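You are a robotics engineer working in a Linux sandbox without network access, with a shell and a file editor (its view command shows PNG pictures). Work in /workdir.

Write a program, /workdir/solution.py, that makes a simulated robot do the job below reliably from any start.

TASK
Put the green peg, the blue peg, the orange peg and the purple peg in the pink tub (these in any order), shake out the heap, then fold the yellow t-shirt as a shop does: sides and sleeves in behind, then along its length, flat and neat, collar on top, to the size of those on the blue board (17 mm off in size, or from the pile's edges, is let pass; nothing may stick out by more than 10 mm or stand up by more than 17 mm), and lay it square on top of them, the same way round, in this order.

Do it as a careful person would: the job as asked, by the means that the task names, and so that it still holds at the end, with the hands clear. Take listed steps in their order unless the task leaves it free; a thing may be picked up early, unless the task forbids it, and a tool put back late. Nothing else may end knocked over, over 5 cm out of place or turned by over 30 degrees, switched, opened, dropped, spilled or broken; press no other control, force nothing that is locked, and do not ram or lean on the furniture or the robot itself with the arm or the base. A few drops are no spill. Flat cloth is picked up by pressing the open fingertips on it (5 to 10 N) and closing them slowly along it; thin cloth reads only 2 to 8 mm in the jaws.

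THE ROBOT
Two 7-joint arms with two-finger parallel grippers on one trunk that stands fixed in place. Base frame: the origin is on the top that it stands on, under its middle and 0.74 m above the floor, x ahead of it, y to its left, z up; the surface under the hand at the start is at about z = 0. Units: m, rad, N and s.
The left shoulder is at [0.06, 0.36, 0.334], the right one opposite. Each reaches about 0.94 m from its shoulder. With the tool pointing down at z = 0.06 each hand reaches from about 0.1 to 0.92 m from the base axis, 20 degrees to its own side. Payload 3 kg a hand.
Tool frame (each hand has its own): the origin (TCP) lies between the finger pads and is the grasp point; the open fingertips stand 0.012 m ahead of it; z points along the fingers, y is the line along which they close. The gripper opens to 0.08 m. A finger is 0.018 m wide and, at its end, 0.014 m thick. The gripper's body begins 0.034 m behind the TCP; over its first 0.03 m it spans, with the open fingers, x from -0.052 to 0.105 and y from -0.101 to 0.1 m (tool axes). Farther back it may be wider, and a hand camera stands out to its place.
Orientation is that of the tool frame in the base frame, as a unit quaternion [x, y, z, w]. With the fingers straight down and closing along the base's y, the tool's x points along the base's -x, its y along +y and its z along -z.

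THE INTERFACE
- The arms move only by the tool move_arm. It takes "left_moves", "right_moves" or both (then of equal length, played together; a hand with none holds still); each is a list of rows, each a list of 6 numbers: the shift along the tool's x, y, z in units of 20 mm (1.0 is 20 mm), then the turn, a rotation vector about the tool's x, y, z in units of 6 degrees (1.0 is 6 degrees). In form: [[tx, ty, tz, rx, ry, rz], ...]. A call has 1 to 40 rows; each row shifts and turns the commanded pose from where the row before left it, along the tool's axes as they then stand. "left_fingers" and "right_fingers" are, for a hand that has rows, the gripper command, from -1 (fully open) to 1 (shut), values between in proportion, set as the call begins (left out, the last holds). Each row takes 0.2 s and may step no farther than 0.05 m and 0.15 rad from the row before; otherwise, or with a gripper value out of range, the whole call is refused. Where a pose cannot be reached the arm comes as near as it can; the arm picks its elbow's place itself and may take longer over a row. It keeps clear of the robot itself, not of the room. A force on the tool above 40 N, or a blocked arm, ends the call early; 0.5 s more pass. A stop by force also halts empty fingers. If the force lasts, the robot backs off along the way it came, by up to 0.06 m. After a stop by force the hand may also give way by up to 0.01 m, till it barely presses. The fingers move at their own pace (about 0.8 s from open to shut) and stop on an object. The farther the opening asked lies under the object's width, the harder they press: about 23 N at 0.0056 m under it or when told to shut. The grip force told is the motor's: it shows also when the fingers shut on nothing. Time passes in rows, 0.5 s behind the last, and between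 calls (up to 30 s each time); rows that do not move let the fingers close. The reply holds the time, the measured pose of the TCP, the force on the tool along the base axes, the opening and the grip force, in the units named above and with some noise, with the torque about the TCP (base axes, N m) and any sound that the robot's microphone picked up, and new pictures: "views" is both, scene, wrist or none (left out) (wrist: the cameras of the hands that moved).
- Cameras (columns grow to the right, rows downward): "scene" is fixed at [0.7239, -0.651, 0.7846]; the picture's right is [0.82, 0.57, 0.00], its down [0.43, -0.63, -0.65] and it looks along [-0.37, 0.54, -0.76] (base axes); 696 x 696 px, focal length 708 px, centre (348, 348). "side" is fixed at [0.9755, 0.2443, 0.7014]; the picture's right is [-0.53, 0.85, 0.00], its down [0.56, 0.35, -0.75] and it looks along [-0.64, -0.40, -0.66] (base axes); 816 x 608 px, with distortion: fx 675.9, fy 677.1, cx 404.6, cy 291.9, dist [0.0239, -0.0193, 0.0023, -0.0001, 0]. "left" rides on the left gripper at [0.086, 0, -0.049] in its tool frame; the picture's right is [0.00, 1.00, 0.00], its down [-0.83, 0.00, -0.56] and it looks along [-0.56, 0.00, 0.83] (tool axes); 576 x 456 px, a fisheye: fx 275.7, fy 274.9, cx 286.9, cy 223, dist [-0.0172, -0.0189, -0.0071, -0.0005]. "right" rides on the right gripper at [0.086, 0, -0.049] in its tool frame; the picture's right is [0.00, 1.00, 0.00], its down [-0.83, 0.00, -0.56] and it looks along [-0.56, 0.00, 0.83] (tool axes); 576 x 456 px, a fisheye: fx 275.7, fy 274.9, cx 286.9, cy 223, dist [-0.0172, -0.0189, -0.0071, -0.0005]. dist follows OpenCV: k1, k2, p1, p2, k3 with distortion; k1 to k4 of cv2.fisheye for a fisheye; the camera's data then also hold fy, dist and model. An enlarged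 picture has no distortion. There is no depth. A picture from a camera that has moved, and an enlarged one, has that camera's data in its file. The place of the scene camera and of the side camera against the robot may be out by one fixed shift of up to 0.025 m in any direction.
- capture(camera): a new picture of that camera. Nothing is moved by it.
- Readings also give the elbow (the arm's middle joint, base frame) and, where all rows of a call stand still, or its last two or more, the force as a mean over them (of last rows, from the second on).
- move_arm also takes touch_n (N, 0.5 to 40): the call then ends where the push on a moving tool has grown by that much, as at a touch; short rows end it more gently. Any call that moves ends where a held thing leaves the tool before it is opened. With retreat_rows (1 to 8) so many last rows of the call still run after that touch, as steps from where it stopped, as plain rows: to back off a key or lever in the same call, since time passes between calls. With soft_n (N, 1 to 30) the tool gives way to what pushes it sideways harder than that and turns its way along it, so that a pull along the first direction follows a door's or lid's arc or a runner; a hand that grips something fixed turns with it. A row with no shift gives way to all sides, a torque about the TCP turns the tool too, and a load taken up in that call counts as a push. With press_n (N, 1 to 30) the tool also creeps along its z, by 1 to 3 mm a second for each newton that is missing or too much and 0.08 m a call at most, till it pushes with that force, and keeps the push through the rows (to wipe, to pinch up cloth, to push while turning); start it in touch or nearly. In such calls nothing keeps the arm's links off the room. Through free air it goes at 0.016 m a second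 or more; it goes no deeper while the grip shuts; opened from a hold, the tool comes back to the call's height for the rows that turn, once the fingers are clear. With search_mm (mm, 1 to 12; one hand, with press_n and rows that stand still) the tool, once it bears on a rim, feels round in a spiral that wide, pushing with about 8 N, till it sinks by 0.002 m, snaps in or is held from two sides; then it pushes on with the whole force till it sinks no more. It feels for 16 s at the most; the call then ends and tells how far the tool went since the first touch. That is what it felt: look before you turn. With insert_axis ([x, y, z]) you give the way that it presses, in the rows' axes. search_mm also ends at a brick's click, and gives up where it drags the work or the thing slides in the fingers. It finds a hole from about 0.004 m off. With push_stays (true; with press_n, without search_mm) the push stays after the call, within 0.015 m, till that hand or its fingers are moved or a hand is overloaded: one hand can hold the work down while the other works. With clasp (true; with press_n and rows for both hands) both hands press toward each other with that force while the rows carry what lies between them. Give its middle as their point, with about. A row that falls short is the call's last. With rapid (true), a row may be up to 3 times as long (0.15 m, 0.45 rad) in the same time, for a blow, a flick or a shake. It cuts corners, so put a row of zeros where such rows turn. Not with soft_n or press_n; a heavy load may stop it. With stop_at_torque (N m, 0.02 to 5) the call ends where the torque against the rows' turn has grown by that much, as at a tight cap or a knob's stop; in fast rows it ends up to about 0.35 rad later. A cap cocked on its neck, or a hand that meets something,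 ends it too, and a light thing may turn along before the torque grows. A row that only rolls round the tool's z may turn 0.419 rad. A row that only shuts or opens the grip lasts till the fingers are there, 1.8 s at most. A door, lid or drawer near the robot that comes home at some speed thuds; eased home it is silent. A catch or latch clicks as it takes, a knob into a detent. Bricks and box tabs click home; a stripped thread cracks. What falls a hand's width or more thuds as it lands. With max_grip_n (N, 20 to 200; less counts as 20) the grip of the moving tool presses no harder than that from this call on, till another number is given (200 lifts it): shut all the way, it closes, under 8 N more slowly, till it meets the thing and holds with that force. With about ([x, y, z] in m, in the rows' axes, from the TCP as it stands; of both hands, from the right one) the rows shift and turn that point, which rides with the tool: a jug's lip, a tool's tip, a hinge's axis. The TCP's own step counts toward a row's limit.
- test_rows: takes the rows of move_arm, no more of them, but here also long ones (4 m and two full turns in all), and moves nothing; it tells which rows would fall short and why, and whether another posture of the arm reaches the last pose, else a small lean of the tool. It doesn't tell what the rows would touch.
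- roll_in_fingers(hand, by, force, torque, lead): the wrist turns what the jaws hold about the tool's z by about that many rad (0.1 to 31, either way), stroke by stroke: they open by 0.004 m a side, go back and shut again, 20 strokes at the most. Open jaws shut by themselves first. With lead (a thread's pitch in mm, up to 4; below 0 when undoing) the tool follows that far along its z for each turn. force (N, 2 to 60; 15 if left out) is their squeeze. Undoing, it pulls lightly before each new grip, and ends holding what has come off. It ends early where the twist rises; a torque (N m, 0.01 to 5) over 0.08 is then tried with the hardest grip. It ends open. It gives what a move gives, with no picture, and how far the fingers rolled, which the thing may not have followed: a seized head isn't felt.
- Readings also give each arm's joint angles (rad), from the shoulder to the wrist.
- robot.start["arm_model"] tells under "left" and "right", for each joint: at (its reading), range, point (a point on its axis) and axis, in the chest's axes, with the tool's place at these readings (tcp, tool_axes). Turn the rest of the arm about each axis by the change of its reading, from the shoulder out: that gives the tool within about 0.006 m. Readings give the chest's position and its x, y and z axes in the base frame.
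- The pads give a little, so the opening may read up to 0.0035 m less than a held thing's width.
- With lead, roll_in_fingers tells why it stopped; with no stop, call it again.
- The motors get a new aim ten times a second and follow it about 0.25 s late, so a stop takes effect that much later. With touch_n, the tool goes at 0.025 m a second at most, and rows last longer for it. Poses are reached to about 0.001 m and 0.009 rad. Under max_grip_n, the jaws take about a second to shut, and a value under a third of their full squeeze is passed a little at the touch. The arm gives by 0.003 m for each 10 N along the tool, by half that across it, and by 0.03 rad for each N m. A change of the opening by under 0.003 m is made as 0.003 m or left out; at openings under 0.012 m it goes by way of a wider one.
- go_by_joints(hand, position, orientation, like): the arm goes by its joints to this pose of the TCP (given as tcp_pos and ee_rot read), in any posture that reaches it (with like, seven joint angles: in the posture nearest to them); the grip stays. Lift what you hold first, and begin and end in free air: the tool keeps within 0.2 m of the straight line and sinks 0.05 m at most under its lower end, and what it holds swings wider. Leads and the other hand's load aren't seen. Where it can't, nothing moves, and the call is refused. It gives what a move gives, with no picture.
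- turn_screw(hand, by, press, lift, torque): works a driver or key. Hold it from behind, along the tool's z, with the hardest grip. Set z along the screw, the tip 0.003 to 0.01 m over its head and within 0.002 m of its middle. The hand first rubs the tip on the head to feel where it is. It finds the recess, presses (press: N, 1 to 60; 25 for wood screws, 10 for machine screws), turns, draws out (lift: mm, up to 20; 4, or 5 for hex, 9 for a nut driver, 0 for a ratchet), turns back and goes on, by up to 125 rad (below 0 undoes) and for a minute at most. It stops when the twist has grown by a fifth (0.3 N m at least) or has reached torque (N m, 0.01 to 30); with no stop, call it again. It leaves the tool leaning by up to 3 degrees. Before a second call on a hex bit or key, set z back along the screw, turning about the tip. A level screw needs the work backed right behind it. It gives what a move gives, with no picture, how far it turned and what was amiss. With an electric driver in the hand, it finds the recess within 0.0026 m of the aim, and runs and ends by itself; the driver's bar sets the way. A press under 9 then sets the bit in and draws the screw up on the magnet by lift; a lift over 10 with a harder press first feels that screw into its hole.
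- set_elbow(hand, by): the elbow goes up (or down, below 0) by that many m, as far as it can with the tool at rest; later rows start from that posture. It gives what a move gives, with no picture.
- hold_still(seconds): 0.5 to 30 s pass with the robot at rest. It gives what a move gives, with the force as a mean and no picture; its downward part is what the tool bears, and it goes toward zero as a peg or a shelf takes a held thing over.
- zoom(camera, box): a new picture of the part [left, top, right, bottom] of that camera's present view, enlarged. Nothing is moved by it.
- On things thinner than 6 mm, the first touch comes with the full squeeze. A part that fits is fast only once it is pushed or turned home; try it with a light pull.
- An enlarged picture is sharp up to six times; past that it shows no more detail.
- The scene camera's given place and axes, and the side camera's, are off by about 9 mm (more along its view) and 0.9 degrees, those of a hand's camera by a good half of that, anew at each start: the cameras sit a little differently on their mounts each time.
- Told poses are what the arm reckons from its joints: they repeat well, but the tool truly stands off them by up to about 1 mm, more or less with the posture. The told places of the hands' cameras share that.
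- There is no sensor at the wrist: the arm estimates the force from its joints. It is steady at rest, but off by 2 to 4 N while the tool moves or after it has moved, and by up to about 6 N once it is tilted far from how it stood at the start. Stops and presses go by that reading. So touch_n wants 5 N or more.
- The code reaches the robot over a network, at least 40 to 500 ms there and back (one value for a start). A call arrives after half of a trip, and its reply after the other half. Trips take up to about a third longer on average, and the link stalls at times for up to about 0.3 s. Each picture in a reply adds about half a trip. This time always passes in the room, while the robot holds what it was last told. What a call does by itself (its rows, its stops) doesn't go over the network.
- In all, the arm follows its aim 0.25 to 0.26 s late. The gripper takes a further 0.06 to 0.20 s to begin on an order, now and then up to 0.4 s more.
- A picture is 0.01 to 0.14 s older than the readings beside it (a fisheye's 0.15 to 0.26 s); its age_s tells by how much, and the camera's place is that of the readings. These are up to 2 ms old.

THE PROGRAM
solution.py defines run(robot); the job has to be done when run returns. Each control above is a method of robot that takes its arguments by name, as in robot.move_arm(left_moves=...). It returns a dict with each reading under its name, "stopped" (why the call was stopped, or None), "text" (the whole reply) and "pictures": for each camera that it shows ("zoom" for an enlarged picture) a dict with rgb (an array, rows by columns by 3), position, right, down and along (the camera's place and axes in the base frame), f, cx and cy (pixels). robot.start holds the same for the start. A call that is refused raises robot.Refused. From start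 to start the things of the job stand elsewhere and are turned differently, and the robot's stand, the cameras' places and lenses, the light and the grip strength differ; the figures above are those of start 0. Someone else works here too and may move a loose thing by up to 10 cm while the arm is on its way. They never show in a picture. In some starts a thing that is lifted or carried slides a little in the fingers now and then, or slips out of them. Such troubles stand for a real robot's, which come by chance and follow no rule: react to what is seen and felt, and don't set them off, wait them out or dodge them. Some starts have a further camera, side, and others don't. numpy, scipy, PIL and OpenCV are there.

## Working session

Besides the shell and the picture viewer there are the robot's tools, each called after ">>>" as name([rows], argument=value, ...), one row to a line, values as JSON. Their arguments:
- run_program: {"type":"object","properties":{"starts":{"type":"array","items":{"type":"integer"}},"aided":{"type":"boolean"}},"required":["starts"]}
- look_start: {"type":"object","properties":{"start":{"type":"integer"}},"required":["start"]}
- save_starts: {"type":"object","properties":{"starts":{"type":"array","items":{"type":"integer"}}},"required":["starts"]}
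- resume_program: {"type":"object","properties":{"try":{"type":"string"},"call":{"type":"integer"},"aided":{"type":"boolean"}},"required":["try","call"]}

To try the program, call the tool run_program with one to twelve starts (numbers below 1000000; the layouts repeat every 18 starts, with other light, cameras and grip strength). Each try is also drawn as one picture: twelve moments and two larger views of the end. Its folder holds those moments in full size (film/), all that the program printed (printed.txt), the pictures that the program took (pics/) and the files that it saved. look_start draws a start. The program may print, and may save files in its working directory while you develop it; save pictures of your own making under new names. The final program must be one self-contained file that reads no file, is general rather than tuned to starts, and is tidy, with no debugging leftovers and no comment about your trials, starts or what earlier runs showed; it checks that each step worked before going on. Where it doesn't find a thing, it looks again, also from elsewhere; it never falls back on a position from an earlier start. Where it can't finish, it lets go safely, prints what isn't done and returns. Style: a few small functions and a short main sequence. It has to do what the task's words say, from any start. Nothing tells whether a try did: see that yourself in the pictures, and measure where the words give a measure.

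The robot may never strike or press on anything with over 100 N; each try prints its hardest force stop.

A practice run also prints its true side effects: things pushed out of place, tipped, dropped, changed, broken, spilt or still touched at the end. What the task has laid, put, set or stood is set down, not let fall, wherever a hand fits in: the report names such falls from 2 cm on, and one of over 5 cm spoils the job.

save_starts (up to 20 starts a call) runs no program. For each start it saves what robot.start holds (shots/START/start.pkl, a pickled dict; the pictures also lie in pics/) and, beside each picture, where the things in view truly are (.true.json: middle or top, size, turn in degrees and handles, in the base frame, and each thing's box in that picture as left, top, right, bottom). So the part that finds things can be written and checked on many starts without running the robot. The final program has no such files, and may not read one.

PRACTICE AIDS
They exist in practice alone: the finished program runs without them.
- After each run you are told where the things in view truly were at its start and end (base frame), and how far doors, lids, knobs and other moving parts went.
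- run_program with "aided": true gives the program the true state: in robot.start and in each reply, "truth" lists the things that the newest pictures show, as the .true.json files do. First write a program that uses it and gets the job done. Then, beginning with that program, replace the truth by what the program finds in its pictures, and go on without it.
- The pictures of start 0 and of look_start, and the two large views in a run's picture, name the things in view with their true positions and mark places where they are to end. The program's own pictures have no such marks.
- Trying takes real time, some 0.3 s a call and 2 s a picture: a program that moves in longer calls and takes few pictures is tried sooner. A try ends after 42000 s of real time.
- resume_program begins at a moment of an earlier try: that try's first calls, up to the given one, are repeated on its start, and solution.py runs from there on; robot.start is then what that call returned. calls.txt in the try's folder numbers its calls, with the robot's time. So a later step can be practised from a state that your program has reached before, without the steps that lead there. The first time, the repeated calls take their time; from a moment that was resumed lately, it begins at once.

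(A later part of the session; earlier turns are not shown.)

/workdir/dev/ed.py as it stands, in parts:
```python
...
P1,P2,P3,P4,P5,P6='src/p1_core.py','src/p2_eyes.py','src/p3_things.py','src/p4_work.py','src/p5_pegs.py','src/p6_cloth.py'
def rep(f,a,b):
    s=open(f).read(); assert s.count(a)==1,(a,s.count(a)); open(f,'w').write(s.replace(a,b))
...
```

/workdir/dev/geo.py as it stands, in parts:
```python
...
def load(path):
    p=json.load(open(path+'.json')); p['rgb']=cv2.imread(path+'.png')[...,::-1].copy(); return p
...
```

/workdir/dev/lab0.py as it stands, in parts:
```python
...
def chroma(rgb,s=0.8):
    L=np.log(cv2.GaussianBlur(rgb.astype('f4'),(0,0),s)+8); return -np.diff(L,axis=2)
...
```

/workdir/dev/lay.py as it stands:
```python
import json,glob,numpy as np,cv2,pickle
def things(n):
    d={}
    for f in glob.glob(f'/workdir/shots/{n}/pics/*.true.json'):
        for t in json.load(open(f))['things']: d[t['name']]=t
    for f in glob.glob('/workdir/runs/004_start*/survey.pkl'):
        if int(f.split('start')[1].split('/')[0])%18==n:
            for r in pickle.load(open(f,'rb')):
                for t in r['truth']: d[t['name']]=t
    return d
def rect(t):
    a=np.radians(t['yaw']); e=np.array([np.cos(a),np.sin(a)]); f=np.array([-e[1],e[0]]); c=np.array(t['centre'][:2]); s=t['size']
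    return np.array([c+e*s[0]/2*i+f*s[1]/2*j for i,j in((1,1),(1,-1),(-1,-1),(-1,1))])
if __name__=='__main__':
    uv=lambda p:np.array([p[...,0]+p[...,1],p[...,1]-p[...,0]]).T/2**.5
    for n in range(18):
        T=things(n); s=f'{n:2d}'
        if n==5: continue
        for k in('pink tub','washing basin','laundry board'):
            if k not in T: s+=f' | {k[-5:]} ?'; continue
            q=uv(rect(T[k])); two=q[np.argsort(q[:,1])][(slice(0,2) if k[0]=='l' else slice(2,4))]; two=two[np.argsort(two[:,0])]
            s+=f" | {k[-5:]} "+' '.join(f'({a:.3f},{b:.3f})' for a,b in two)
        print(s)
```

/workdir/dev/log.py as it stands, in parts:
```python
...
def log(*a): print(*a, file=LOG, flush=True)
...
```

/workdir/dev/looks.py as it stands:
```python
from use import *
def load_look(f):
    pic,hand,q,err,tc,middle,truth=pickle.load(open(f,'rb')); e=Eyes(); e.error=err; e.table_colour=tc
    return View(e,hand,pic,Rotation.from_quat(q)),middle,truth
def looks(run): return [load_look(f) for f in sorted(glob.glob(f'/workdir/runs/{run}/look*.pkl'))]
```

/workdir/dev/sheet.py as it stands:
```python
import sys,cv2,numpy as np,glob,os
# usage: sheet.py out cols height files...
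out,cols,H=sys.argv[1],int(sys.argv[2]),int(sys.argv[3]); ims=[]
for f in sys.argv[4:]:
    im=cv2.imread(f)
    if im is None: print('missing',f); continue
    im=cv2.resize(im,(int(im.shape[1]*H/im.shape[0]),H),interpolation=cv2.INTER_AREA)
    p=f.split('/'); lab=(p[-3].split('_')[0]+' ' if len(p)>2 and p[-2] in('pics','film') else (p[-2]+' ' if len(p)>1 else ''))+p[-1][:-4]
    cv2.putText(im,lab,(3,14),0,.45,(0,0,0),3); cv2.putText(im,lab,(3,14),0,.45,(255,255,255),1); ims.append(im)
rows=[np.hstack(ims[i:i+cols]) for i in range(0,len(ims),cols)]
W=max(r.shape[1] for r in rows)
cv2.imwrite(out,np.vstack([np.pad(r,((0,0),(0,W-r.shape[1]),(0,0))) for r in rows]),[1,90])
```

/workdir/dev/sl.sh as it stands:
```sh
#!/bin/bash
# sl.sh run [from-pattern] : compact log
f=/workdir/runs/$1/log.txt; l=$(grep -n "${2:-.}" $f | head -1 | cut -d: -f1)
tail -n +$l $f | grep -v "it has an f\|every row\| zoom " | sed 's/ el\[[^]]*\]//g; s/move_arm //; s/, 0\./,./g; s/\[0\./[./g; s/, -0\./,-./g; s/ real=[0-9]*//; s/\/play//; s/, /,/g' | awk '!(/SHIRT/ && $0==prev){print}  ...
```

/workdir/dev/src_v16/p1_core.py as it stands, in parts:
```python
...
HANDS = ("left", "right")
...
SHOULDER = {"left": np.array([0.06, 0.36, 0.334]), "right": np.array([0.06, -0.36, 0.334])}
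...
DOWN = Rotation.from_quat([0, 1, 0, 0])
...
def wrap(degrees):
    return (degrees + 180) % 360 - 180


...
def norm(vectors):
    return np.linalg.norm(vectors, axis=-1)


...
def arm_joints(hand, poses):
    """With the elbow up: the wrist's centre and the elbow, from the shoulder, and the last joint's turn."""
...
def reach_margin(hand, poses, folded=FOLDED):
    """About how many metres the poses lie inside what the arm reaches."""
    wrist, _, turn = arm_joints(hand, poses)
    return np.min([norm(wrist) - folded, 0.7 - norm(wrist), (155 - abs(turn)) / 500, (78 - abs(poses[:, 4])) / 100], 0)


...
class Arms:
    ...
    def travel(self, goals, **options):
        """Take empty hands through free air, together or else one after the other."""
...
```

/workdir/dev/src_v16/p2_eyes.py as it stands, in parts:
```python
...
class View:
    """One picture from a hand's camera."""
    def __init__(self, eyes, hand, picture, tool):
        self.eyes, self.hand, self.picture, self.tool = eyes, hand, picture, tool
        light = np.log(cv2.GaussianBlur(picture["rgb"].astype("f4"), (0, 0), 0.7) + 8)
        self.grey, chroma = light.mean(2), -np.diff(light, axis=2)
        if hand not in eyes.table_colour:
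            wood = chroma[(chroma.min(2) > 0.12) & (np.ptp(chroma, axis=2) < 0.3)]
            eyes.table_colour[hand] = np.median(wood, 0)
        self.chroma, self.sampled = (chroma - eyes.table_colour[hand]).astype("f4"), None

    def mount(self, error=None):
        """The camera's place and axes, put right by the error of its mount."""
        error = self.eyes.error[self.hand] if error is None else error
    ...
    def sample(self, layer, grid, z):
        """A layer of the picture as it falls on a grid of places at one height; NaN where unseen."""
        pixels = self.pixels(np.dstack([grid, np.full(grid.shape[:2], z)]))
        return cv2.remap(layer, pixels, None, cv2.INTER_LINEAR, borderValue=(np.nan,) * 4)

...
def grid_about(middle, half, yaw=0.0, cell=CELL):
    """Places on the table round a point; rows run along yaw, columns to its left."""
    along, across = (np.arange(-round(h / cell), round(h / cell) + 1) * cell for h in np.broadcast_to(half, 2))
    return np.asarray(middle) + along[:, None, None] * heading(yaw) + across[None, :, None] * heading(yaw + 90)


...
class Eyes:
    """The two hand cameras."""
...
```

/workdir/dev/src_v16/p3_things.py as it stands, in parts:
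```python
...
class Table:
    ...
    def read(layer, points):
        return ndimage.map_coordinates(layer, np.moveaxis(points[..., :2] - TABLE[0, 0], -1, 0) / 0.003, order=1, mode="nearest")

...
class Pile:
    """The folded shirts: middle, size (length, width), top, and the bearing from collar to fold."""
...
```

```bash
cd /workdir/dev; cat r4.py; cat r5.py; ls; sed -n 100,108p ../runs/036_start396/calls.txt | cut -c1-150; cat use.py
```

```text
# resume helpers
def load_look(f):
    pic, hand, q, err, tc, middle, truth = pickle.load(open(f, 'rb')); e = Eyes(); e.error = err; e.table_colour = tc
    return View(e, hand, pic, Rotation.from_quat(q)), middle, truth
def restore(robot, run):
    import glob
    txt = open(f'/workdir/runs/{run}/log.txt').read(); pre = txt[:txt.rindex('NEXT stack')]; call = int(re.findall(r'\n(\d+) zoom', pre)[-1])
    v, m, _ = load_look([f for f in sorted(glob.glob(f'/workdir/runs/{run}/look*.pkl')) if int(f[-7:-4]) >= call][0])
    s = Outline(v, m, float(re.findall(r'NEXT stack yaw (\S+)', txt)[-1]))
    q = re.findall(r'PILE \[(.*?)\] \[(.*?)\] (\S+)', txt[:txt.index('PLAN', txt.rindex('NEXT stack'))])[-1]
    p = Pile.__new__(Pile); p.middle, p.size, p.yaw = np.array(q[0].split(), float), np.array(q[1].split(), float), float(q[2])
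    t = Table.__new__(Table); t.height = t.without_pile = np.zeros(TABLE.shape[:2]); t.room = t.height + 0.1; t.set_pile(p)
    work = Work(robot); work.eyes, work.arms.table, work.pile = v.eyes, t, p
    log('NEXT stack yaw %.1f' % s.yaw); log('   PILE', p.middle.round(4), p.size.round(4), p.yaw, 'TRUE')
    return work, s
def report(work, name):
    t = shirt_truth(work.arms.state); L, R = (work.arms.pose(h) for h in HANDS)
    if not t: return print(name, 'not seen')
    v = heading(work.pile.yaw + 90); c = work.pile.middle; f = lambda p: int(1000 * (np.array(p[:2]) - c) @ v); n = f(t['neck']); o = [f(p) for p in t['own_corners']]
    print(name, 'hands', f(L), f(R), 'neck', n, 'cuffs', o[2], o[3], 'hem', o[0], o[1], 'ext', min(map(f, t['corners'])), max(map(f, t['corners'])), 'z', [p[2] for p in t['own_corners']], t['neck'][2])
def final(work):
    pile = work.pile; c, y = pile.middle, pile.yaw; ax = heading(np.array([y, y + 90]))
    s = Outline(work.look(pile.middle, 0.2, 0.42), pile.middle, y, pile.top + 0.016); u, v = s.along - c @ ax[0], s.across - c @ ax[1]
    print('FINAL top', DEV['truth']['top_z'], 'u %d %d' % (1000 * u.min(), 1000 * u.max()), 'v', ' '.join('%d/%d' % (1000 * v[abs(u - a) < .004].max(), 1000 * v[abs(u - a) < .004].min()) for a in (-.075, -.04, 0, .04, .08)),
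          'neck', (1000 * ax @ (np.array(DEV['truth']['neck'][:2]) - c)).round())
def dips(ways): return crease_dip(ways['left'][[7, 9, 10, 11, 12, 13, 14]], ways['left'][1]).round().tolist()
def grab(work, ways, gap=0.055):
    arms = work.arms; DEV['shots'] = False
    nip(arms, {"left": ways["left"][1].copy()}, gap, WITH_SIDES)
    arms.follow(part(ways, 2, 4))
    nip(arms, {"right": ways["right"][4].copy()}, gap, WITH_SIDES)
    print('grips', arms.opening('left'), arms.opening('right'))
def MAIN(robot):
    global FOLDED
    work, strip = restore(robot, '031_start314'); arms = work.arms; K['inset'] = 0.053; K['w'] = 0.5; best = None
    for FOLDED in (0.228, 0.22, 0.212, 0.2, 0.19):
        p = stack_plans(work.table, strip, work.pile)[0]
        s = work.ready(p, 0.055) if best is None else arms.shortfall(p.ways)
        print(FOLDED, 'lack %.3f short %.3f' % (p.lack, s), dips(p.ways))
        if best is None or s < 0.002: best = p, FOLDED
    p, FOLDED = best; ways = work.approach([p], 0.055, 0.01); grab(work, ways)
    for a, b in ((5, 8), (8, 10), (10, 11), (11, 12)):
        DEV['snap'] = 1; arms.follow(part(ways, a, b), step=0.025); report(work, 'at %d' % (b - 1))
    _lay(arms, part(ways, 12), 0.02)
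    final(work)
cal.py
chroma.py
colstat.py
dry.py
e2.py
e3.py
e4.py
e5.py
e6.py
e7.py
e8.py
ed.py
emb.py
fake.py
fk7.py
geo.pkl
geo.py
geo2.py
lab0.py
lay.py
lib0.py
lib1.py
log.py
looks.py
maps.py
mk.sh
o1.txt
o2.txt
o3.txt
p.out
r0.py
r1.py
r2.py
r3.py
r4.py
r5.py
sheet.py
sl.sh
src_v10
src_v11
src_v12
src_v13
src_v14
src_v15
src_v16
src_v4
src_v5
src_v6
src_v7
src_v8
src_v9
t_5.py
t_ap.py
t_arm.py
t_cal.py
t_cal2.py
t_cr.py
t_d.py
t_d2.py
t_d3.py
t_d4.py
t_d5.py
t_d6.py
t_emb.py
t_end.py
t_fin.py
t_fit.py
t_fit2.py
t_fit3.py
t_fold.py
t_gen.py
t_geo.py
t_h.py
t_hor.py
t_hor2.py
t_hor3.py
t_j.py
t_k.py
t_lay.py
t_lay3.py
t_looks.py
t_map.py
t_new.py
t_or.py
t_pat.py
t_pinch.py
t_plan.py
t_res.py
t_site.py
t_st.py
t_stack.py
t_stat.py
t_step.py
t_strip.py
t_tab.py
t_tmp.py
t_tw.py
t_tw2.py
t_x.py
use.py
v
x1.py
x10.py
x2.py
x20.py
x21.py
x22.py
x3.py
x4.py
x5.py
x6.py
x7.py
x8.py
x9.py
100 281.7 s move_arm
101 284.1 s move_arm
102 284.2 s test_rows
103 288.2 s move_arm
104 291.8 s move_arm
105 294.6 s move_arm
106 299.9 s move_arm
107 299.9 s test_rows
108 301.6 s move_arm
import sys,glob,pickle,numpy as np,cv2
sys.path.insert(0,'/workdir/dev')
exec(''.join(open(f).read() for f in sorted(glob.glob('/workdir/src/p[0-9]_*.py'))))
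from lay import things,rect
def save(n,im): cv2.imwrite(n,np.ascontiguousarray(im[...,::-1]))
def surveys():
    for f in sorted(glob.glob('/workdir/runs/010_start*/survey.pkl')):
        n=int(f.split('start')[1].split('/')[0]); S=pickle.load(open(f,'rb')); T={}
        for r in S:
            for t in r['truth']: T[t['name']]=t
        yield n,S,T
def ortho(view,grid,z): return np.nan_to_num(view.sample(view.picture['rgb'].astype('f4'),grid,z)).astype('u1')
def label(im,t):
    im=np.ascontiguousarray(im); cv2.putText(im,str(t),(3,14),0,.45,(0,0,0),3); cv2.putText(im,str(t),(3,14),0,.45,(255,255,255),1); return im
def tile(ims,cols):
    H=max(i.shape[0] for i in ims); W=max(i.shape[1] for i in ims); ims=[np.pad(i,((0,H-i.shape[0]),(0,W-i.shape[1]),(0,0))) for i in ims]
    ims+= [ims[0]*0]*(-len(ims)%cols); return np.vstack([np.hstack(ims[i:i+cols]) for i in range(0,len(ims),cols)])
```

```bash
cd /workdir/dev; bash sl.sh 036_start428 . | grep -B4 -A3 -m1 "stops so far" | cut -c1-330; echo; bash sl.sh 036_start397 . | grep -B6 -A6 -m2 "PILE" | cut -c1-250; ls ../runs/036_start397/pics | grep png | sed -n 20,50p | tr '\n' ' '
```

```text
       left [[.486,.095,.1,-141,0,0],[.486,.095,.012,-141,0,0],[.496,.083,.06,-141,0,0],[.562,.002,.16,-141,0,0],[.499,.079,.06,-141,0,0],[.477,.105,.026,-141,0,25],[.449,.14,.026,-141,0,25],[.449,.14,.12,-141,0,0]]
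       right [[.176,-.152,.1,219,-24,-3],[.176,-.152,.012,219,-20,0],[.186,-.164,.06,219,-23,1],[.252,-.245,.16,219,-28,4],[.189,-.168,.06,219,-23,-2],[.167,-.141,.026,218,-18,22],[.139,-.107,.026,217,-17,20],[.139,-.107,.12,219,-18,-3]]
82 pinch/nip/follow t=225.1  | l6 [.4864,.0935,.0148] [-140,0,0] F[-1.9,-.3,6.2] g0.0498 0.1 | r6 [.1768,-.1526,.0169] [-141,-19,0] F[.5,-1.0,7.0] g0.0504 0.1
83 pinch/nip/shut t=228.2 stopped in row 3 (right hand): the force on the tool passed its limit at 47 N (the readings are from after the stop); the commanded pose is now the measured one | l3 [.4866,.0931,.0153] [-141,0,0] F[-0.4,-.8,2.3] g0.0036 25.3 | r3 [.1769,-.1519,.0175] [-140,-20,0] F[.4,-1.1,3.7] g0.0034 26.8
       ['stops so far: 1,the hardest at 47 N','stopped in row 3 (right hand): the force on the tool passed its limit at 47 N (the readings are from after the stop); the commanded pose is now the measured one']
84 fold_first_side/lay_down/follow t=231.8  | l14 [.477,.105,.0259] [-141,0,25] F[-0.8,.7,-.4] g0.0036 25.2 | r14 [.1677,-.1415,.0251] [-141,-18,21] F[1.8,-.6,.6] g0.0034 26.2
       ['stops so far: 1,the hardest at 47 N']
85 fold_first_side/lay_down/follow t=235.4  | l12 [.4482,.1409,.1198] [-140,0,0] F[-0.4,.3,-.6] g0.0157 0.1 | r12 [.1383,-.1061,.1201] [-141,-18,-3] F[1.6,-.8,.8] g0.0165 0.1

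35 put_pegs_away/put_peg/follow t=93.0  | r4 [.5738,-.2991,.0783] [0,0,0] F[.8,1.2,.9] g0.0167 26.0
36 put_pegs_away/put_peg t=95.1  | r1 [.5734,-.2989,.0414] [0,0,0] F[.2,2.1,1.3] g0.0167 25.5
37 put_pegs_away/put_peg t=97.2  | r6 [.5736,-.2995,.1204] [0,0,0] F[-1.1,1.2,-.8] g0.0247 0.2
38 put_pegs_away/survey/travel t=101.9  | l20 [.5225,-.0149,.2896] [-29,15,0] F[.1,.8,-1.0] g0.0399 0.0 | r20 [.3878,-.481,.3717] [-20,22,0] F[-1.1,2.3,2.8] g0.0247 0.0
39 put_pegs_away/survey/travel t=106.1  | l17 [.4809,.542,.4212] [19,22,0] F[.0,-1.0,-.2] g0.0399 0.1 | r17 [.5216,.0348,.2903] [30,15,0] F[-0.6,2.3,-.1] g0.0247 0.1
40 put_pegs_away/survey/travel t=109.8  | l14 [.4284,.2197,.6265] [0,18,0] F[1.2,1.6,-1.0] g0.0399 0.0 | r14 [.4263,-.2991,.6284] [0,18,0] F[.0,2.3,.4] g0.0247 0.0
   PILE [.2168 0.223 ] [.292 0.244] -118.5 TRUE None
41 look/go/travel t=116.2  | l18 [.3009,.6609,.3213] [0,0,0] F[1.7,-.3,-.9] g0.0399 0.0 | r18 [.3045,.247,.3422] [15,22,0] F[-0.4,1.8,.4] g0.0247 0.0
43 go_by_joints see_pile/look_saved/look/untwist t=119.0  left [.3,.6601,.3202] [-0.749,-.494,-.141,2.594,-.075,1.042,-.834]
   PILE [.2131 0.2277] [.228 0.188] -118.6 TRUE None
44 look/go/travel t=124.4  | l23 [.3001,.66,.3202] [0,0,0] F[.2,-1.1,-1.4] g0.0399 0.0 | r23 [.5645,-.5548,.4185] [-21,22,0] F[.0,3.2,1.4] g0.0247 0.0
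46 go_by_joints see_shirt/look_saved/look/untwist t=127.4  right [.3797,-.5802,.3203] [-0.492,-.482,-.106,2.587,-.052,1.033,-.82]
   NEXT pull_out yaw -10.0 len 0.240 middle [ 0.482 -0.52 ] front False Site(hem=array([ 0.446,-.342]),yaw=-10,middle=array([ 0.22934229,-.3037974 ]))
47 ready/go/travel t=132.8  | l22 [.2999,.6602,.3201] [0,0,0] F[.7,-1.3,-1.4] g0.0502 0.1 | r22 [.3862,-.4749,.0991] [160,0,0] F[-0.2,1.8,1.4] g0.0498 0.0
48 test_rows plan_logged/approach/ready/shortfall t=None 
   PLAN #1 lack 0.000 cost 0 cpu 0.0
024_right.png 029_left.png 029_right.png 034_right.png 040_left.png 040_right.png 045_right.png 051_left.png 051_right.png 052_left.png 052_right.png 054_left.png 054_right.png 055_left.png 055_right.png 057_zoom.png 059_left.png 059_right.png 061_zoom.png 071_left.png 071_right.png 073_zoom.png 074_left.png 074_right.png 075_zoom.png 076_left.png 076_right.png 077_zoom.png 078_left.png 078_right.png 079_zoom.png 
```

```bash
cd /workdir/dev; P=../runs/036_start397/pics; python3 sheet.py v/b.jpg 4 400 $P/051_left.png $P/051_right.png $P/052_left.png $P/052_right.png $P/054_left.png $P/054_right.png $P/057_zoom.png; cat $P/054_left.json | head -c 900
```

```text
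{"position": [0.3619, 0.2201, 0.7005], "right": [-0.005, 1.0, -0.0021], "down": [0.9606, 0.0054, 0.2781], "along": [0.2782, -0.0006, -0.9606], "f": 275.7, "cx": 286.9, "cy": 223.0, "fy": 274.9, "dist": [-0.0172, -0.0189, -0.0071, -0.0005], "model": "fisheye", "age_s": 0.201}
```

View /workdir/dev/v/b.jpg

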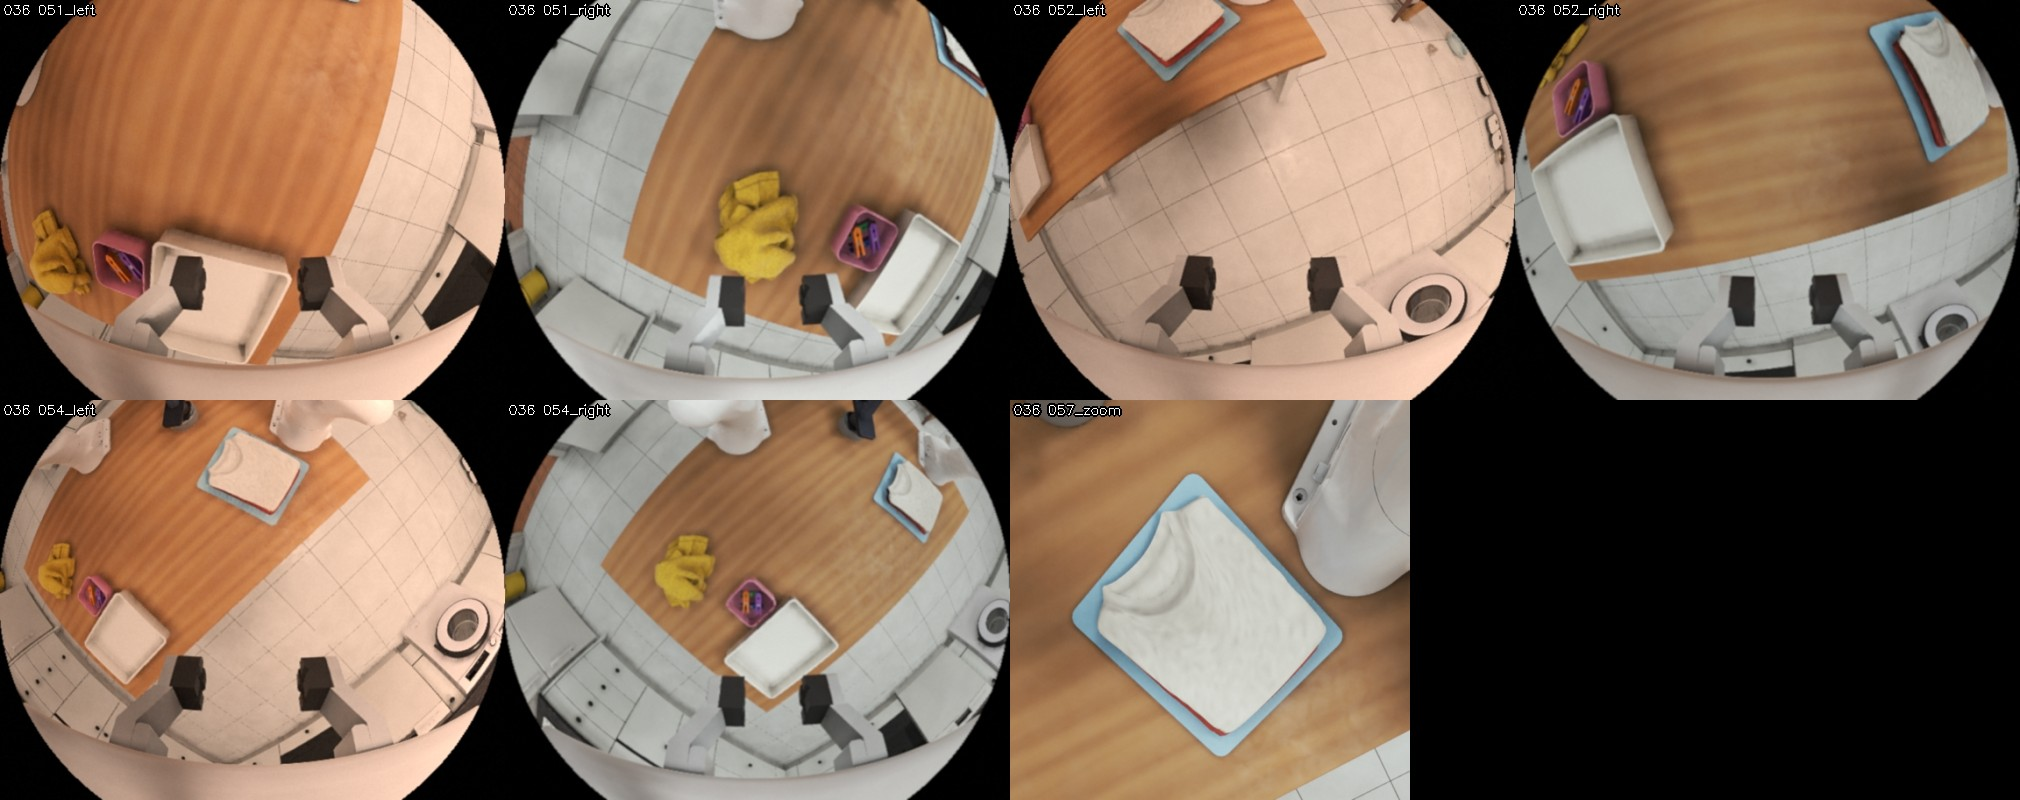

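```bash
cd /workdir/dev; export OMP_NUM_THREADS=1; cat > t_col.py <<'E'
from use import *
import json,os
def load_pic(f):
    p=json.load(open(f[:-4]+'.json')); p={k:(np.array(v) if isinstance(v,list) else v) for k,v in p.items()}; p['rgb']=cv2.imread(f)[...,::-1].copy(); return p
if __name__=='__main__':
  out=[]
  for d in sorted(glob.glob('/workdir/runs/0[123]*_start*')):
    for hand in HANDS:
        fs=[f for f in sorted(glob.glob(d+f'/pics/*_{hand}.png')) if not f.split('/')[-1].startswith('000')]
        if not fs: continue
        p=load_pic(fs[0])
        if abs(p['position'][2]-0.7)>0.01: continue
        e=Eyes(); v=View(e,hand,p,DOWN); old=e.table_colour[hand]
        c=v.sample(v.chroma,grid_about([0.3,0],[0.15,0.3],cell=0.005),0).reshape(-1,2)+old; c=c[~np.isnan(c[:,0])]
        new=np.median(c,0); frac=(norm(c-new)<0.1).mean()
        for _ in range(3): new2=np.median(c[norm(c-(new if _==0 else new2))<0.12],0)
        out.append((norm(new2-old),d[-12:],hand,old.round(2),new.round(2),new2.round(2),round(frac,2),len(c)))
  out.sort(key=lambda r:-r[0]); print(len(out))
  for r in out[:14]: print('%.3f'%r[0],*r[1:])
  print('frac',sorted(r[6] for r in out)[:10], np.percentile([r[0] for r in out],[50,75,90]))
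  N=np.array([r[5] for r in out]); print(N.min(0),N.max(0),N.mean(0))
E
python3 t_col.py
```

```text
108
0.461 036_start397 left [0.18 0.14] [0.46 0.48] [0.47 0.49] 0.78 7381
0.050 034_start350 right [0.44 0.4 ] [0.36 0.37] [0.39 0.39] 0.64 7381
0.048 034_start368 right [0.35 0.39] [0.27 0.35] [0.3  0.37] 0.65 7381
0.045 035_start386 right [0.31 0.31] [0.24 0.27] [0.27 0.29] 0.67 7381
0.045 034_start363 right [0.36 0.35] [0.29 0.31] [0.32 0.33] 0.68 7381
0.042 033_start327 right [0.3  0.33] [0.23 0.3 ] [0.26 0.31] 0.71 7381
0.039 034_start345 right [0.32 0.45] [0.26 0.41] [0.28 0.43] 0.71 7381
0.039 033_start325 right [0.31 0.33] [0.25 0.31] [0.27 0.32] 0.77 7381
0.038 034_start353 right [0.29 0.36] [0.23 0.33] [0.25 0.35] 0.74 7381
0.037 035_start344 right [0.33 0.4 ] [0.27 0.37] [0.3  0.39] 0.68 7381
0.036 036_start405 right [0.27 0.29] [0.22 0.26] [0.23 0.27] 0.79 7381
0.036 033_start324 right [0.28 0.33] [0.23 0.31] [0.24 0.32] 0.77 7381
0.036 036_start397 right [0.3  0.36] [0.25 0.34] [0.27 0.35] 0.76 7381
0.034 033_start335 right [0.3  0.34] [0.26 0.32] [0.27 0.33] 0.76 7381
frac [np.float64(0.64), np.float64(0.65), np.float64(0.67), np.float64(0.68), np.float64(0.68), np.float64(0.69), np.float64(0.7), np.float64(0.7), np.float64(0.71), np.float64(0.71)] [0.01348413 0.0254135  0.03595498]
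[0.18 0.25] [0.47 0.49] [0.300926   0.34962964]
```

```bash
cd /workdir; cat dev/ed.py; PYTHONPATH=dev:$PYTHONPATH python3 - <<'E'
from ed import *
rep(P2,'''        if hand not in eyes.table_colour:
            wood = chroma[(chroma.min(2) > 0.12) & (np.ptp(chroma, axis=2) < 0.3)]
            eyes.table_colour[hand] = np.median(wood, 0)
''','''        if hand not in eyes.table_colour:
            ahead = self.sample(chroma, grid_about([0.3, 0], [0.15, 0.3], cell=0.005), 0)
            colour = np.nanmedian(ahead, (0, 1))
            for _ in range(3):
                colour = np.median(chroma[norm(chroma - colour) < 0.17], 0)
            eyes.table_colour[hand] = colour
''')
E
cd dev; export OMP_NUM_THREADS=1; cat > t_col2.py <<'E'
from t_col import *
from looks import load_look
import re
out=[]
for d in sorted(glob.glob('/workdir/runs/0[123]*_start*')):
    ls=sorted(glob.glob(d+'/look*.pkl'))
    if not ls or not os.path.exists(d+'/log.txt'): continue
    old=pickle.load(open(ls[0],'rb'))[4]
    for hand in HANDS:
        fs=[f for f in sorted(glob.glob(d+f'/pics/*_{hand}.png')) if not f.split('/')[-1].startswith('000')]
        if not fs: continue
        p=load_pic(fs[0])
        if abs(p['position'][2]-0.7)>0.01: continue
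        e=Eyes(); v=View(e,hand,p,DOWN); out.append((norm(e.table_colour[hand]-old[hand]),d[-12:],hand,old[hand].round(2),e.table_colour[hand].round(2)))
    m=re.findall(r'PILE \[(.*?)\] \[(.*?)\] (\S+)',open(d+'/log.txt').read())
    if len(m)>1:
        v=load_look(ls[0])[0]
        try:
            P=Pile([v]); 
            if abs(wrap(P.yaw-float(m[1][2])))>1 or norm(P.size-[.228,.188])>0.005: print(d[-12:],P.yaw,P.size,m[1])
        except Trouble as t: print(d[-12:],t)
out.sort(key=lambda r:-r[0]); print(len(out),np.percentile([r[0] for r in out],[50,75,90]))
for r in out[:6]: print('%.3f'%r[0],*r[1:])
E
python3 t_col2.py; bash sl.sh 036_start410 "NEXT stack" | tail -32 | cut -c1-400
```

```text
import os; os.chdir('/workdir')
def sub(f,a,b,c=1):
    s=open(f).read(); assert a in s,(f,a); open(f,'w').write(s.replace(a,b,c))
def between(f,a,b,new):
    s=open(f).read(); i=s.index(a); j=s.index(b,i) if b else len(s); open(f,'w').write(s[:i]+new+s[j:])
P1,P2,P3,P4,P5,P6='src/p1_core.py','src/p2_eyes.py','src/p3_things.py','src/p4_work.py','src/p5_pegs.py','src/p6_cloth.py'
def rep(f,a,b):
    s=open(f).read(); assert s.count(a)==1,(a,s.count(a)); open(f,'w').write(s.replace(a,b))
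def span(f,a,b,new):
    s=open(f).read(); i=s.index(a); j=s.index(b,i) if b else len(s); open(f,'w').write(s[:i]+new+s[j:])
018_start182 the blue board isn't in sight
018_start183 the blue board isn't in sight
020_start211 the blue board isn't in sight
025_start270 the blue board isn't in sight
026_start270 the blue board isn't in sight
027_start270 the blue board isn't in sight
036_start397 61.3895378112793 [0.228 0.188] ('0.2131 0.2277', '0.228 0.188', '-118.6')
108 [0.00128288 0.00180825 0.00212246]
0.456 036_start397 left [0.18 0.14] [0.47 0.49]
0.006 033_start341 left [0.38 0.47] [0.39 0.47]
0.005 036_start396 left [0.36 0.46] [0.36 0.46]
0.003 034_start350 right [0.44 0.4 ] [0.44 0.4 ]
0.003 036_start396 right [0.33 0.43] [0.33 0.44]
0.003 035_start344 left [0.33 0.41] [0.33 0.41]
       ['right hand would fall short: row 32,36 (row 32: the arm would meet the other arm; short by 0.003 m and 0.0 rad; no clear posture reaches the last pose from here; it does with the tool turned by [.175,-.192,-.017] rad about the base axes)']
114 ready/go/travel t=313.0  | l5 [.2998,.6602,.3197] [0,0,0] F[-3.0,.0,2.2] g0.0799 0.1 | r5 [.2176,.1285,.1505] [133,0,0] F[1.1,.1,-.6] g0.0797 0.1
115 test_rows plan_logged/approach/ready/shortfall t=None 
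   PLAN #3 lack 0.000 cost 25 cpu 0.0
       right [[.218,.129,.15,132,0,0],[.218,.129,.112,132,0,0],[.218,.129,.07,132,0,0],[.218,.129,.07,132,0,0],[.218,.129,.112,132,0,0],[.188,.161,.112,132,0,0],[.188,.161,.07,132,0,0],[.188,.161,.07,132,0,0],[.188,.161,.112,132,0,0],[.159,.193,.112,132,0,0],[.159,.193,.07,132,0,0],[.159,.193,.07,132,0,0],[.159,.193,.112,133,-5,0],[.129,.226,.112,133,-11,-1],[.129,.226,.07,133,-16,0],[.129,.226,.0
116 pat/follow t=321.6  | r40 [.2248,.1945,.1119] [132,0,0] F[.1,.1,.0] g0.0797 0.1
117 pat/follow t=326.4  | r21 [.1665,.26,.1526] [132,-14,-1] F[-0.7,-.5,-.1] g0.0797 0.0
118 look/go/travel t=328.9  | l19 [.2999,.6602,.3198] [0,0,0] F[-0.9,1.1,1.7] g0.0799 0.0 | r19 [.1844,.2575,.2003] [111,-5,-1] F[-0.8,.4,-.8] g0.0797 0.0
       ['right hand out of reach,approached as far as the arm can: row 6 (row 6: the arm would meet the other arm; short by 0.012 m and 0.087 rad)']
119 look/go/travel t=329.8  | l14 [.2998,.6603,.3198] [0,0,0] F[-1.0,1.1,1.8] g0.0799 0.0 | r14 [.1843,.2575,.2014] [111,-5,-1] F[-0.5,.3,-.8] g0.0797 0.1
       ['right hand out of reach,approached as far as the arm can: row 1 (row 1: the arm would meet the other arm; short by 0.012 m and 0.087 rad)']
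120 look/go/travel t=330.7  | l14 [.2998,.6603,.3198] [0,0,0] F[-0.9,1.3,1.7] g0.0799 0.0 | r14 [.1843,.2575,.2014] [111,-5,-1] F[-0.5,.2,-.8] g0.0797 0.1
       ['right hand out of reach,approached as far as the arm can: row 1 (row 1: the arm would meet the other arm; short by 0.012 m and 0.105 rad)']
121 look/go/travel t=331.6  | l14 [.2996,.6604,.3196] [0,0,0] F[-1.9,1.6,1.1] g0.0799 0.0 | r14 [.1843,.2575,.2014] [111,-5,-1] F[-0.6,.3,-.8] g0.0797 0.1
       ['right hand out of reach,approached as far as the arm can: row 1 (row 1: the arm would meet the other arm; short by 0.012 m and 0.105 rad)']
122 look/go/travel t=332.4  | l14 [.2998,.6602,.3197] [0,0,0] F[-1.7,1.2,1.4] g0.0799 0.0 | r14 [.1843,.2575,.2014] [111,-5,-1] F[-0.5,.2,-.7] g0.0797 0.0
       ['right hand out of reach,approached as far as the arm can: row 1 (row 1: the arm would meet the other arm; short by 0.012 m and 0.105 rad)']
123 look/go/travel t=333.3  | l14 [.2998,.6602,.3197] [0,0,0] F[-1.7,1.3,1.2] g0.0799 0.1 | r14 [.1843,.2575,.2014] [111,-5,-1] F[-0.6,.2,-.8] g0.0797 0.1
       ['right hand out of reach,approached as far as the arm can: row 1 (row 1: the arm would meet the other arm; short by 0.012 m and 0.105 rad)']
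124 go_by_joints look_saved/look/go/untwist REFUSED it found no way there; nothing moved
125 go/rise/follow t=334.2  | r2 [.1843,.2575,.2014] [111,-5,-1] F[-0.5,.2,-.9] g0.0797 0.0
       ['right hand out of reach,approached as far as the arm can: row 1 (row 1: the arm would meet the other arm; short by 0.02 m and 0.0 rad)']
126 go/rise/follow t=335.0  | r1 [.1843,.2575,.2014] [111,-5,-1] F[-0.5,.2,-.8] g0.0797 0.1
       ['right hand out of reach,approached as far as the arm can: row 1 (row 1: the arm would meet the other arm; short by 0.049 m and 0.0 rad)']
127 go/rise/follow t=336.0  | r2 [.1762,.2181,.2398] [111,-5,-1] F[-0.1,-.9,-1.2] g0.0797 0.1
       ['right hand out of reach,approached as far as the arm can: row 2 (row 2: the arm would meet the other arm; short by 0.01 m and 0.0 rad)']
128 go_by_joints look_saved/look/go/untwist t=339.3  right [.3795,-.5804,.3207] [-0.539,-.48,-.061,2.585,-.033,1.035,-.838]
129 look/go/travel t=345.2  | l24 [.3001,.6602,.32] [0,0,0] F[-2.5,.3,1.4] g0.0799 0.0 | r24 [.3008,.1572,.3411] [45,20,0] F[.3,.0,-.5] g0.0797 0.2
       ['right hand out of reach,approached as far as the arm can: row 20 (row 20: the arm would meet the other arm; short by 0.022 m and 0.017 rad)']
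130 look/go/travel t=347.7  | l5 [.3,.6603,.32] [0,0,0] F[-1.1,.0,1.2] g0.0799 0.1 | r5 [.2575,.2211,.3415] [46,21,0] F[-0.1,.2,.6] g0.0797 0.1
       ['right hand out of reach,approached as far as the arm can: row 3 (row 3: the arm would meet the other arm; short by 0.033 m and 0.017 rad)']
131 go/travel t=353.0  | l23 [.3,.6602,.3198] [0,0,0] F[-2.1,-.1,1.6] g0.0799 0.0 | r23 [.3838,-.58,.3193] [15,0,0] F[-0.4,1.0,-1.3] g0.0797 0.1
```

```bash
cd /workdir/dev; for d in ../runs/03[56]_start*; do python3 - $d <<'E'
import sys,re
t=open(sys.argv[1]+'/log.txt').read()
if 'NEXT stack' in t:
    t=t[t.rindex('NEXT stack'):]
    m=re.search(r'lay_down[^\n]*\n(?:[^\n]*\n)*?\d+ move_arm [^\n]*ready/go/travel[^\n]*?\| l\d+ (\[.*?\]).*?el(\[.*?\])',t)
    if m: print(sys.argv[1][-12:],int(sys.argv[1][-3:])%18,m[1],m[2],'meet',t[m.end():].count('meet the other'))
E
done
```

```text
035_start343 1 [0.168, -0.1387, 0.1035] [0.6, 0.4, 0.7, 2.3, -0.6, 0.6, -0.8] meet 0
035_start344 2 [0.2995, 0.6602, 0.3189] [-0.9, -0.5, -0.0, 2.6, -0.0, 1.0, -0.9] meet 3
035_start352 10 [0.3024, 0.6598, 0.3204] [-0.9, -0.5, 0.0, 2.6, 0.0, 1.0, -0.9] meet 2
035_start355 13 [0.301, 0.6596, 0.3192] [-1.3, -0.5, 0.4, 2.6, 0.2, 1.1, -1.1] meet 3
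035_start357 15 [0.2971, 0.6602, 0.3197] [-1.1, -0.5, 0.2, 2.6, 0.1, 1.0, -1.0] meet 11
035_start358 16 [0.3005, 0.6596, 0.3201] [-1.3, -0.5, 0.4, 2.6, 0.2, 1.1, -1.1] meet 6
035_start359 17 [0.2999, 0.6607, 0.319] [-0.9, -0.5, 0.0, 2.6, 0.0, 1.0, -0.9] meet 3
035_start381 3 [0.3003, 0.6597, 0.3184] [-0.8, -0.5, -0.1, 2.6, -0.0, 1.0, -0.9] meet 12
035_start386 8 [0.3005, 0.6595, 0.3208] [-0.7, -0.5, -0.1, 2.6, -0.1, 1.0, -0.8] meet 5
035_start389 11 [0.3004, 0.6612, 0.3189] [-1.3, -0.5, 0.3, 2.6, 0.2, 1.1, -1.1] meet 3
036_start396 0 [0.3016, 0.6607, 0.3189] [-1.0, -0.5, 0.1, 2.6, 0.1, 1.0, -0.9] meet 4
036_start400 4 [0.3015, 0.6604, 0.3177] [-0.8, -0.5, -0.1, 2.6, -0.1, 1.0, -0.9] meet 10
036_start401 5 [0.4776, 0.3814, 0.151] [-1.7, 0.8, 1.6, 2.6, -1.1, 0.9, -1.2] meet 0
036_start402 6 [0.3005, 0.6606, 0.3198] [-0.9, -0.5, 0.0, 2.6, 0.0, 1.0, -0.9] meet 2
036_start403 7 [0.3006, 0.6608, 0.3186] [-0.9, -0.5, -0.0, 2.6, -0.0, 1.0, -0.9] meet 2
036_start405 9 [0.3005, 0.6605, 0.3186] [-1.2, -0.5, 0.3, 2.6, 0.1, 1.0, -1.0] meet 4
036_start408 12 [0.3007, 0.6602, 0.3191] [-2.7, 1.2, 2.1, 2.5, -0.9, 1.5, -0.1] meet 0
036_start410 14 [0.2993, 0.6603, 0.3194] [-1.3, -0.5, 0.3, 2.6, 0.2, 1.1, -1.1] meet 13
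036_start415 1 [0.3008, 0.6601, 0.3196] [0.3, -1.0, -1.0, 2.5, -0.8, 1.4, -0.2] meet 2
036_start419 5 [0.4799, 0.3816, 0.1512] [-1.7, 0.7, 1.6, 2.6, -1.0, 0.9, -1.2] meet 0
036_start428 14 [0.3015, 0.6599, 0.3174] [-1.2, -0.5, 0.3, 2.6, 0.2, 1.0, -1.0] meet 9
```

```bash
cd /workdir/dev; export OMP_NUM_THREADS=1; python3 - <<'E'
from use import *
for p in ([0.3,0.66,0.32],[0.38,0.76,0.3],[0.42,0.76,0.28],[0.45,0.78,0.28],[0.5,0.72,0.28]):
    P=np.array([[*p,0,0,0.]]); w,e,t=arm_joints('left',P); print(p,(SHOULDER['left']+e).round(2),t.round(),reach_margin('left',P).round(2))
E
grep -h "PILE" ../runs/03[3-6]*/log.txt | awk '{print $2,$3}' | tr -d '[]' | sort -k2 -n | tail -4; cat t_res.py; cat fake.py | head -60
```

```text
[0.3, 0.66, 0.32] [[0.01 0.3  0.65]] [-4.] [0.13]
[0.38, 0.76, 0.3] [[0.1  0.41 0.65]] [-4.] [0.23]
[0.42, 0.76, 0.28] [[0.12 0.43 0.65]] [-1.] [0.22]
[0.45, 0.78, 0.28] [[0.14 0.45 0.64]] [-0.] [0.19]
[0.5, 0.72, 0.28] [[0.15 0.43 0.64]] [8.] [0.2]
0.5421 0.5664
0.5424 0.5664
0.5379 0.5739
0.5411 0.5752
# offline smoke test of a resume build
import sys,os,pickle,numpy as np
from scipy.spatial.transform import Rotation
os.makedirs('/tmp/x_start314',exist_ok=True); os.chdir('/tmp/x_start314'); G={'__file__':'solution.py'}
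exec(open('/workdir/solution.py').read(),G)
class Robot:
    class Refused(Exception): pass
    def __init__(s):
        s.start=s.r=dict(pickle.load(open('/workdir/shots/0/start.pkl','rb'))); s.r['truth']=[dict(name='yellow t-shirt',**pickle.load(open('/workdir/runs/024_start270/look108.pkl','rb'))[-1])]
    def move_arm(s,**k):
        r=s.r=dict(s.r); r['text']=''; r['stopped']=None
        for h in ('left','right'):
            p,R=np.array(r[h+'_tcp_pos']),Rotation.from_quat(r[h+'_ee_rot'])
            for row in k.get(h+'_moves',[]):
                t,w=np.array(row[:3])*0.02,np.radians(np.array(row[3:])*6); assert np.linalg.norm(t)<=.05*(3 if k.get('rapid') else 1) and np.linalg.norm(w)<=.15*(3 if k.get('rapid') else 1)
                p=p+R.apply(t); R=R*Rotation.from_rotvec(w)
            r[h+'_tcp_pos']=p; r[h+'_ee_rot']=R.as_quat(); r[h+'_elbow']=[0,0,1]
            if h+'_fingers' in k: r[h+'_finger_gap']=max(0.005,0.04*(1-k[h+'_fingers'])); r[h+'_grip_force']=30*(k[h+'_fingers']==1)
        return r
    def test_rows(s,**k): return {'text':''}
def look(s,*a):
    G['DEV']['truth']=s.robot.start['truth'][0]; return G['load_look']('/workdir/runs/024_start270/look108.pkl')[0]
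G['Work'].look=look; G['stereo']=lambda w:None
G['run'](Robot())
"""dry run: python3 dev/fake.py startnumber  (checks row limits, reach, hand distance; no physics)"""
import sys,os,pickle,runpy,numpy as np
from scipy.spatial.transform import Rotation as Rot
n=int(sys.argv[1]); os.makedirs(f'/tmp/fk_start{n}',exist_ok=True); os.chdir(f'/tmp/fk_start{n}')
import json,glob
M=runpy.run_path('/workdir/solution.py'); 
SH={'left':np.array([0.06,0.36,0.334]),'right':np.array([0.06,-0.36,0.334])}
def reach(h,p,R):
    z=R.apply([0,0,1]); f=p-0.207*z-SH[h]; r=np.array([f[0],f[1],0]); r-=z*(r@z); r/=np.linalg.norm(r)
    x=R.apply([-1,0,0]); rel=(np.degrees(np.arctan2(x[1],x[0])-np.arctan2(f[1],f[0]))-(-47 if h=='left' else 45)+180)%360-180
    return np.linalg.norm(f-0.088*r),rel
class Robot:
    class Refused(Exception): pass
    def __init__(s):
        s.start=pickle.load(open(f'/workdir/shots/{n%18}/start.pkl','rb')); d={}
        for f in glob.glob(f'/workdir/shots/{n%18}/pics/*.true.json'):
            for t in json.load(open(f))['things']: d[t['name']]=t
        s.start['truth']=list(d.values()); s.r=dict(s.start); s.n=0
    def move_arm(s,**k):
        s.n+=1; r=s.r=dict(s.r); m=3 if k.get('rapid') else 1; tr={}
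        L=[len(k[h+'_moves']) for h in SH if h+'_moves' in k]; assert len(set(L))==1 and 1<=L[0]<=40,L
        for h in SH:
            p,R=np.array(r[h+'_tcp_pos']),Rot.from_quat(r[h+'_ee_rot']); tr[h]=[]; bad=None
            for i,row in enumerate(k.get(h+'_moves',[[0]*6]*L[0])):
                t,w=np.array(row[:3])*0.02,np.radians(np.array(row[3:])*6)
                assert np.linalg.norm(t)<=0.05*m and np.linalg.norm(w)<=0.15*m,('step',s.n,h,i,t,w)
                p=p+R.apply(t); R=R*Rot.from_rotvec(w); d,rel=reach(h,p,R); tr[h].append(p)
                if not 0.185<d<0.705 or abs(rel)>158 or np.hypot(*p[:2])<0.16: bad=bad or (i,p.round(3),round(d,3),round(rel))
            if bad: print('!!REACH',s.n,h,bad)
            r[h+'_tcp_pos']=p.round(4).tolist(); r[h+'_ee_rot']=R.as_quat().tolist()
            if h+'_fingers' in k: assert -1<=k[h+'_fingers']<=1; r[h+'_finger_gap']=max(0.004,0.04*(1-k[h+'_fingers']))
        dm=np.linalg.norm(np.array(tr['left'])-tr['right'],axis=1).min()
        if dm<0.24: print('!!CLOSE',s.n,round(dm,3))
        r['time']+=0.2*L[0]+0.8
        if 'FAKE' in M: M['FAKE'](s)
        return r
    def capture(s,camera): return s.r
    def zoom(s,camera,box): return {'pictures':{'zoom':s.r['pictures'][camera]}}
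    def hold_still(s,seconds): return s.r
M['run'](Robot())
```

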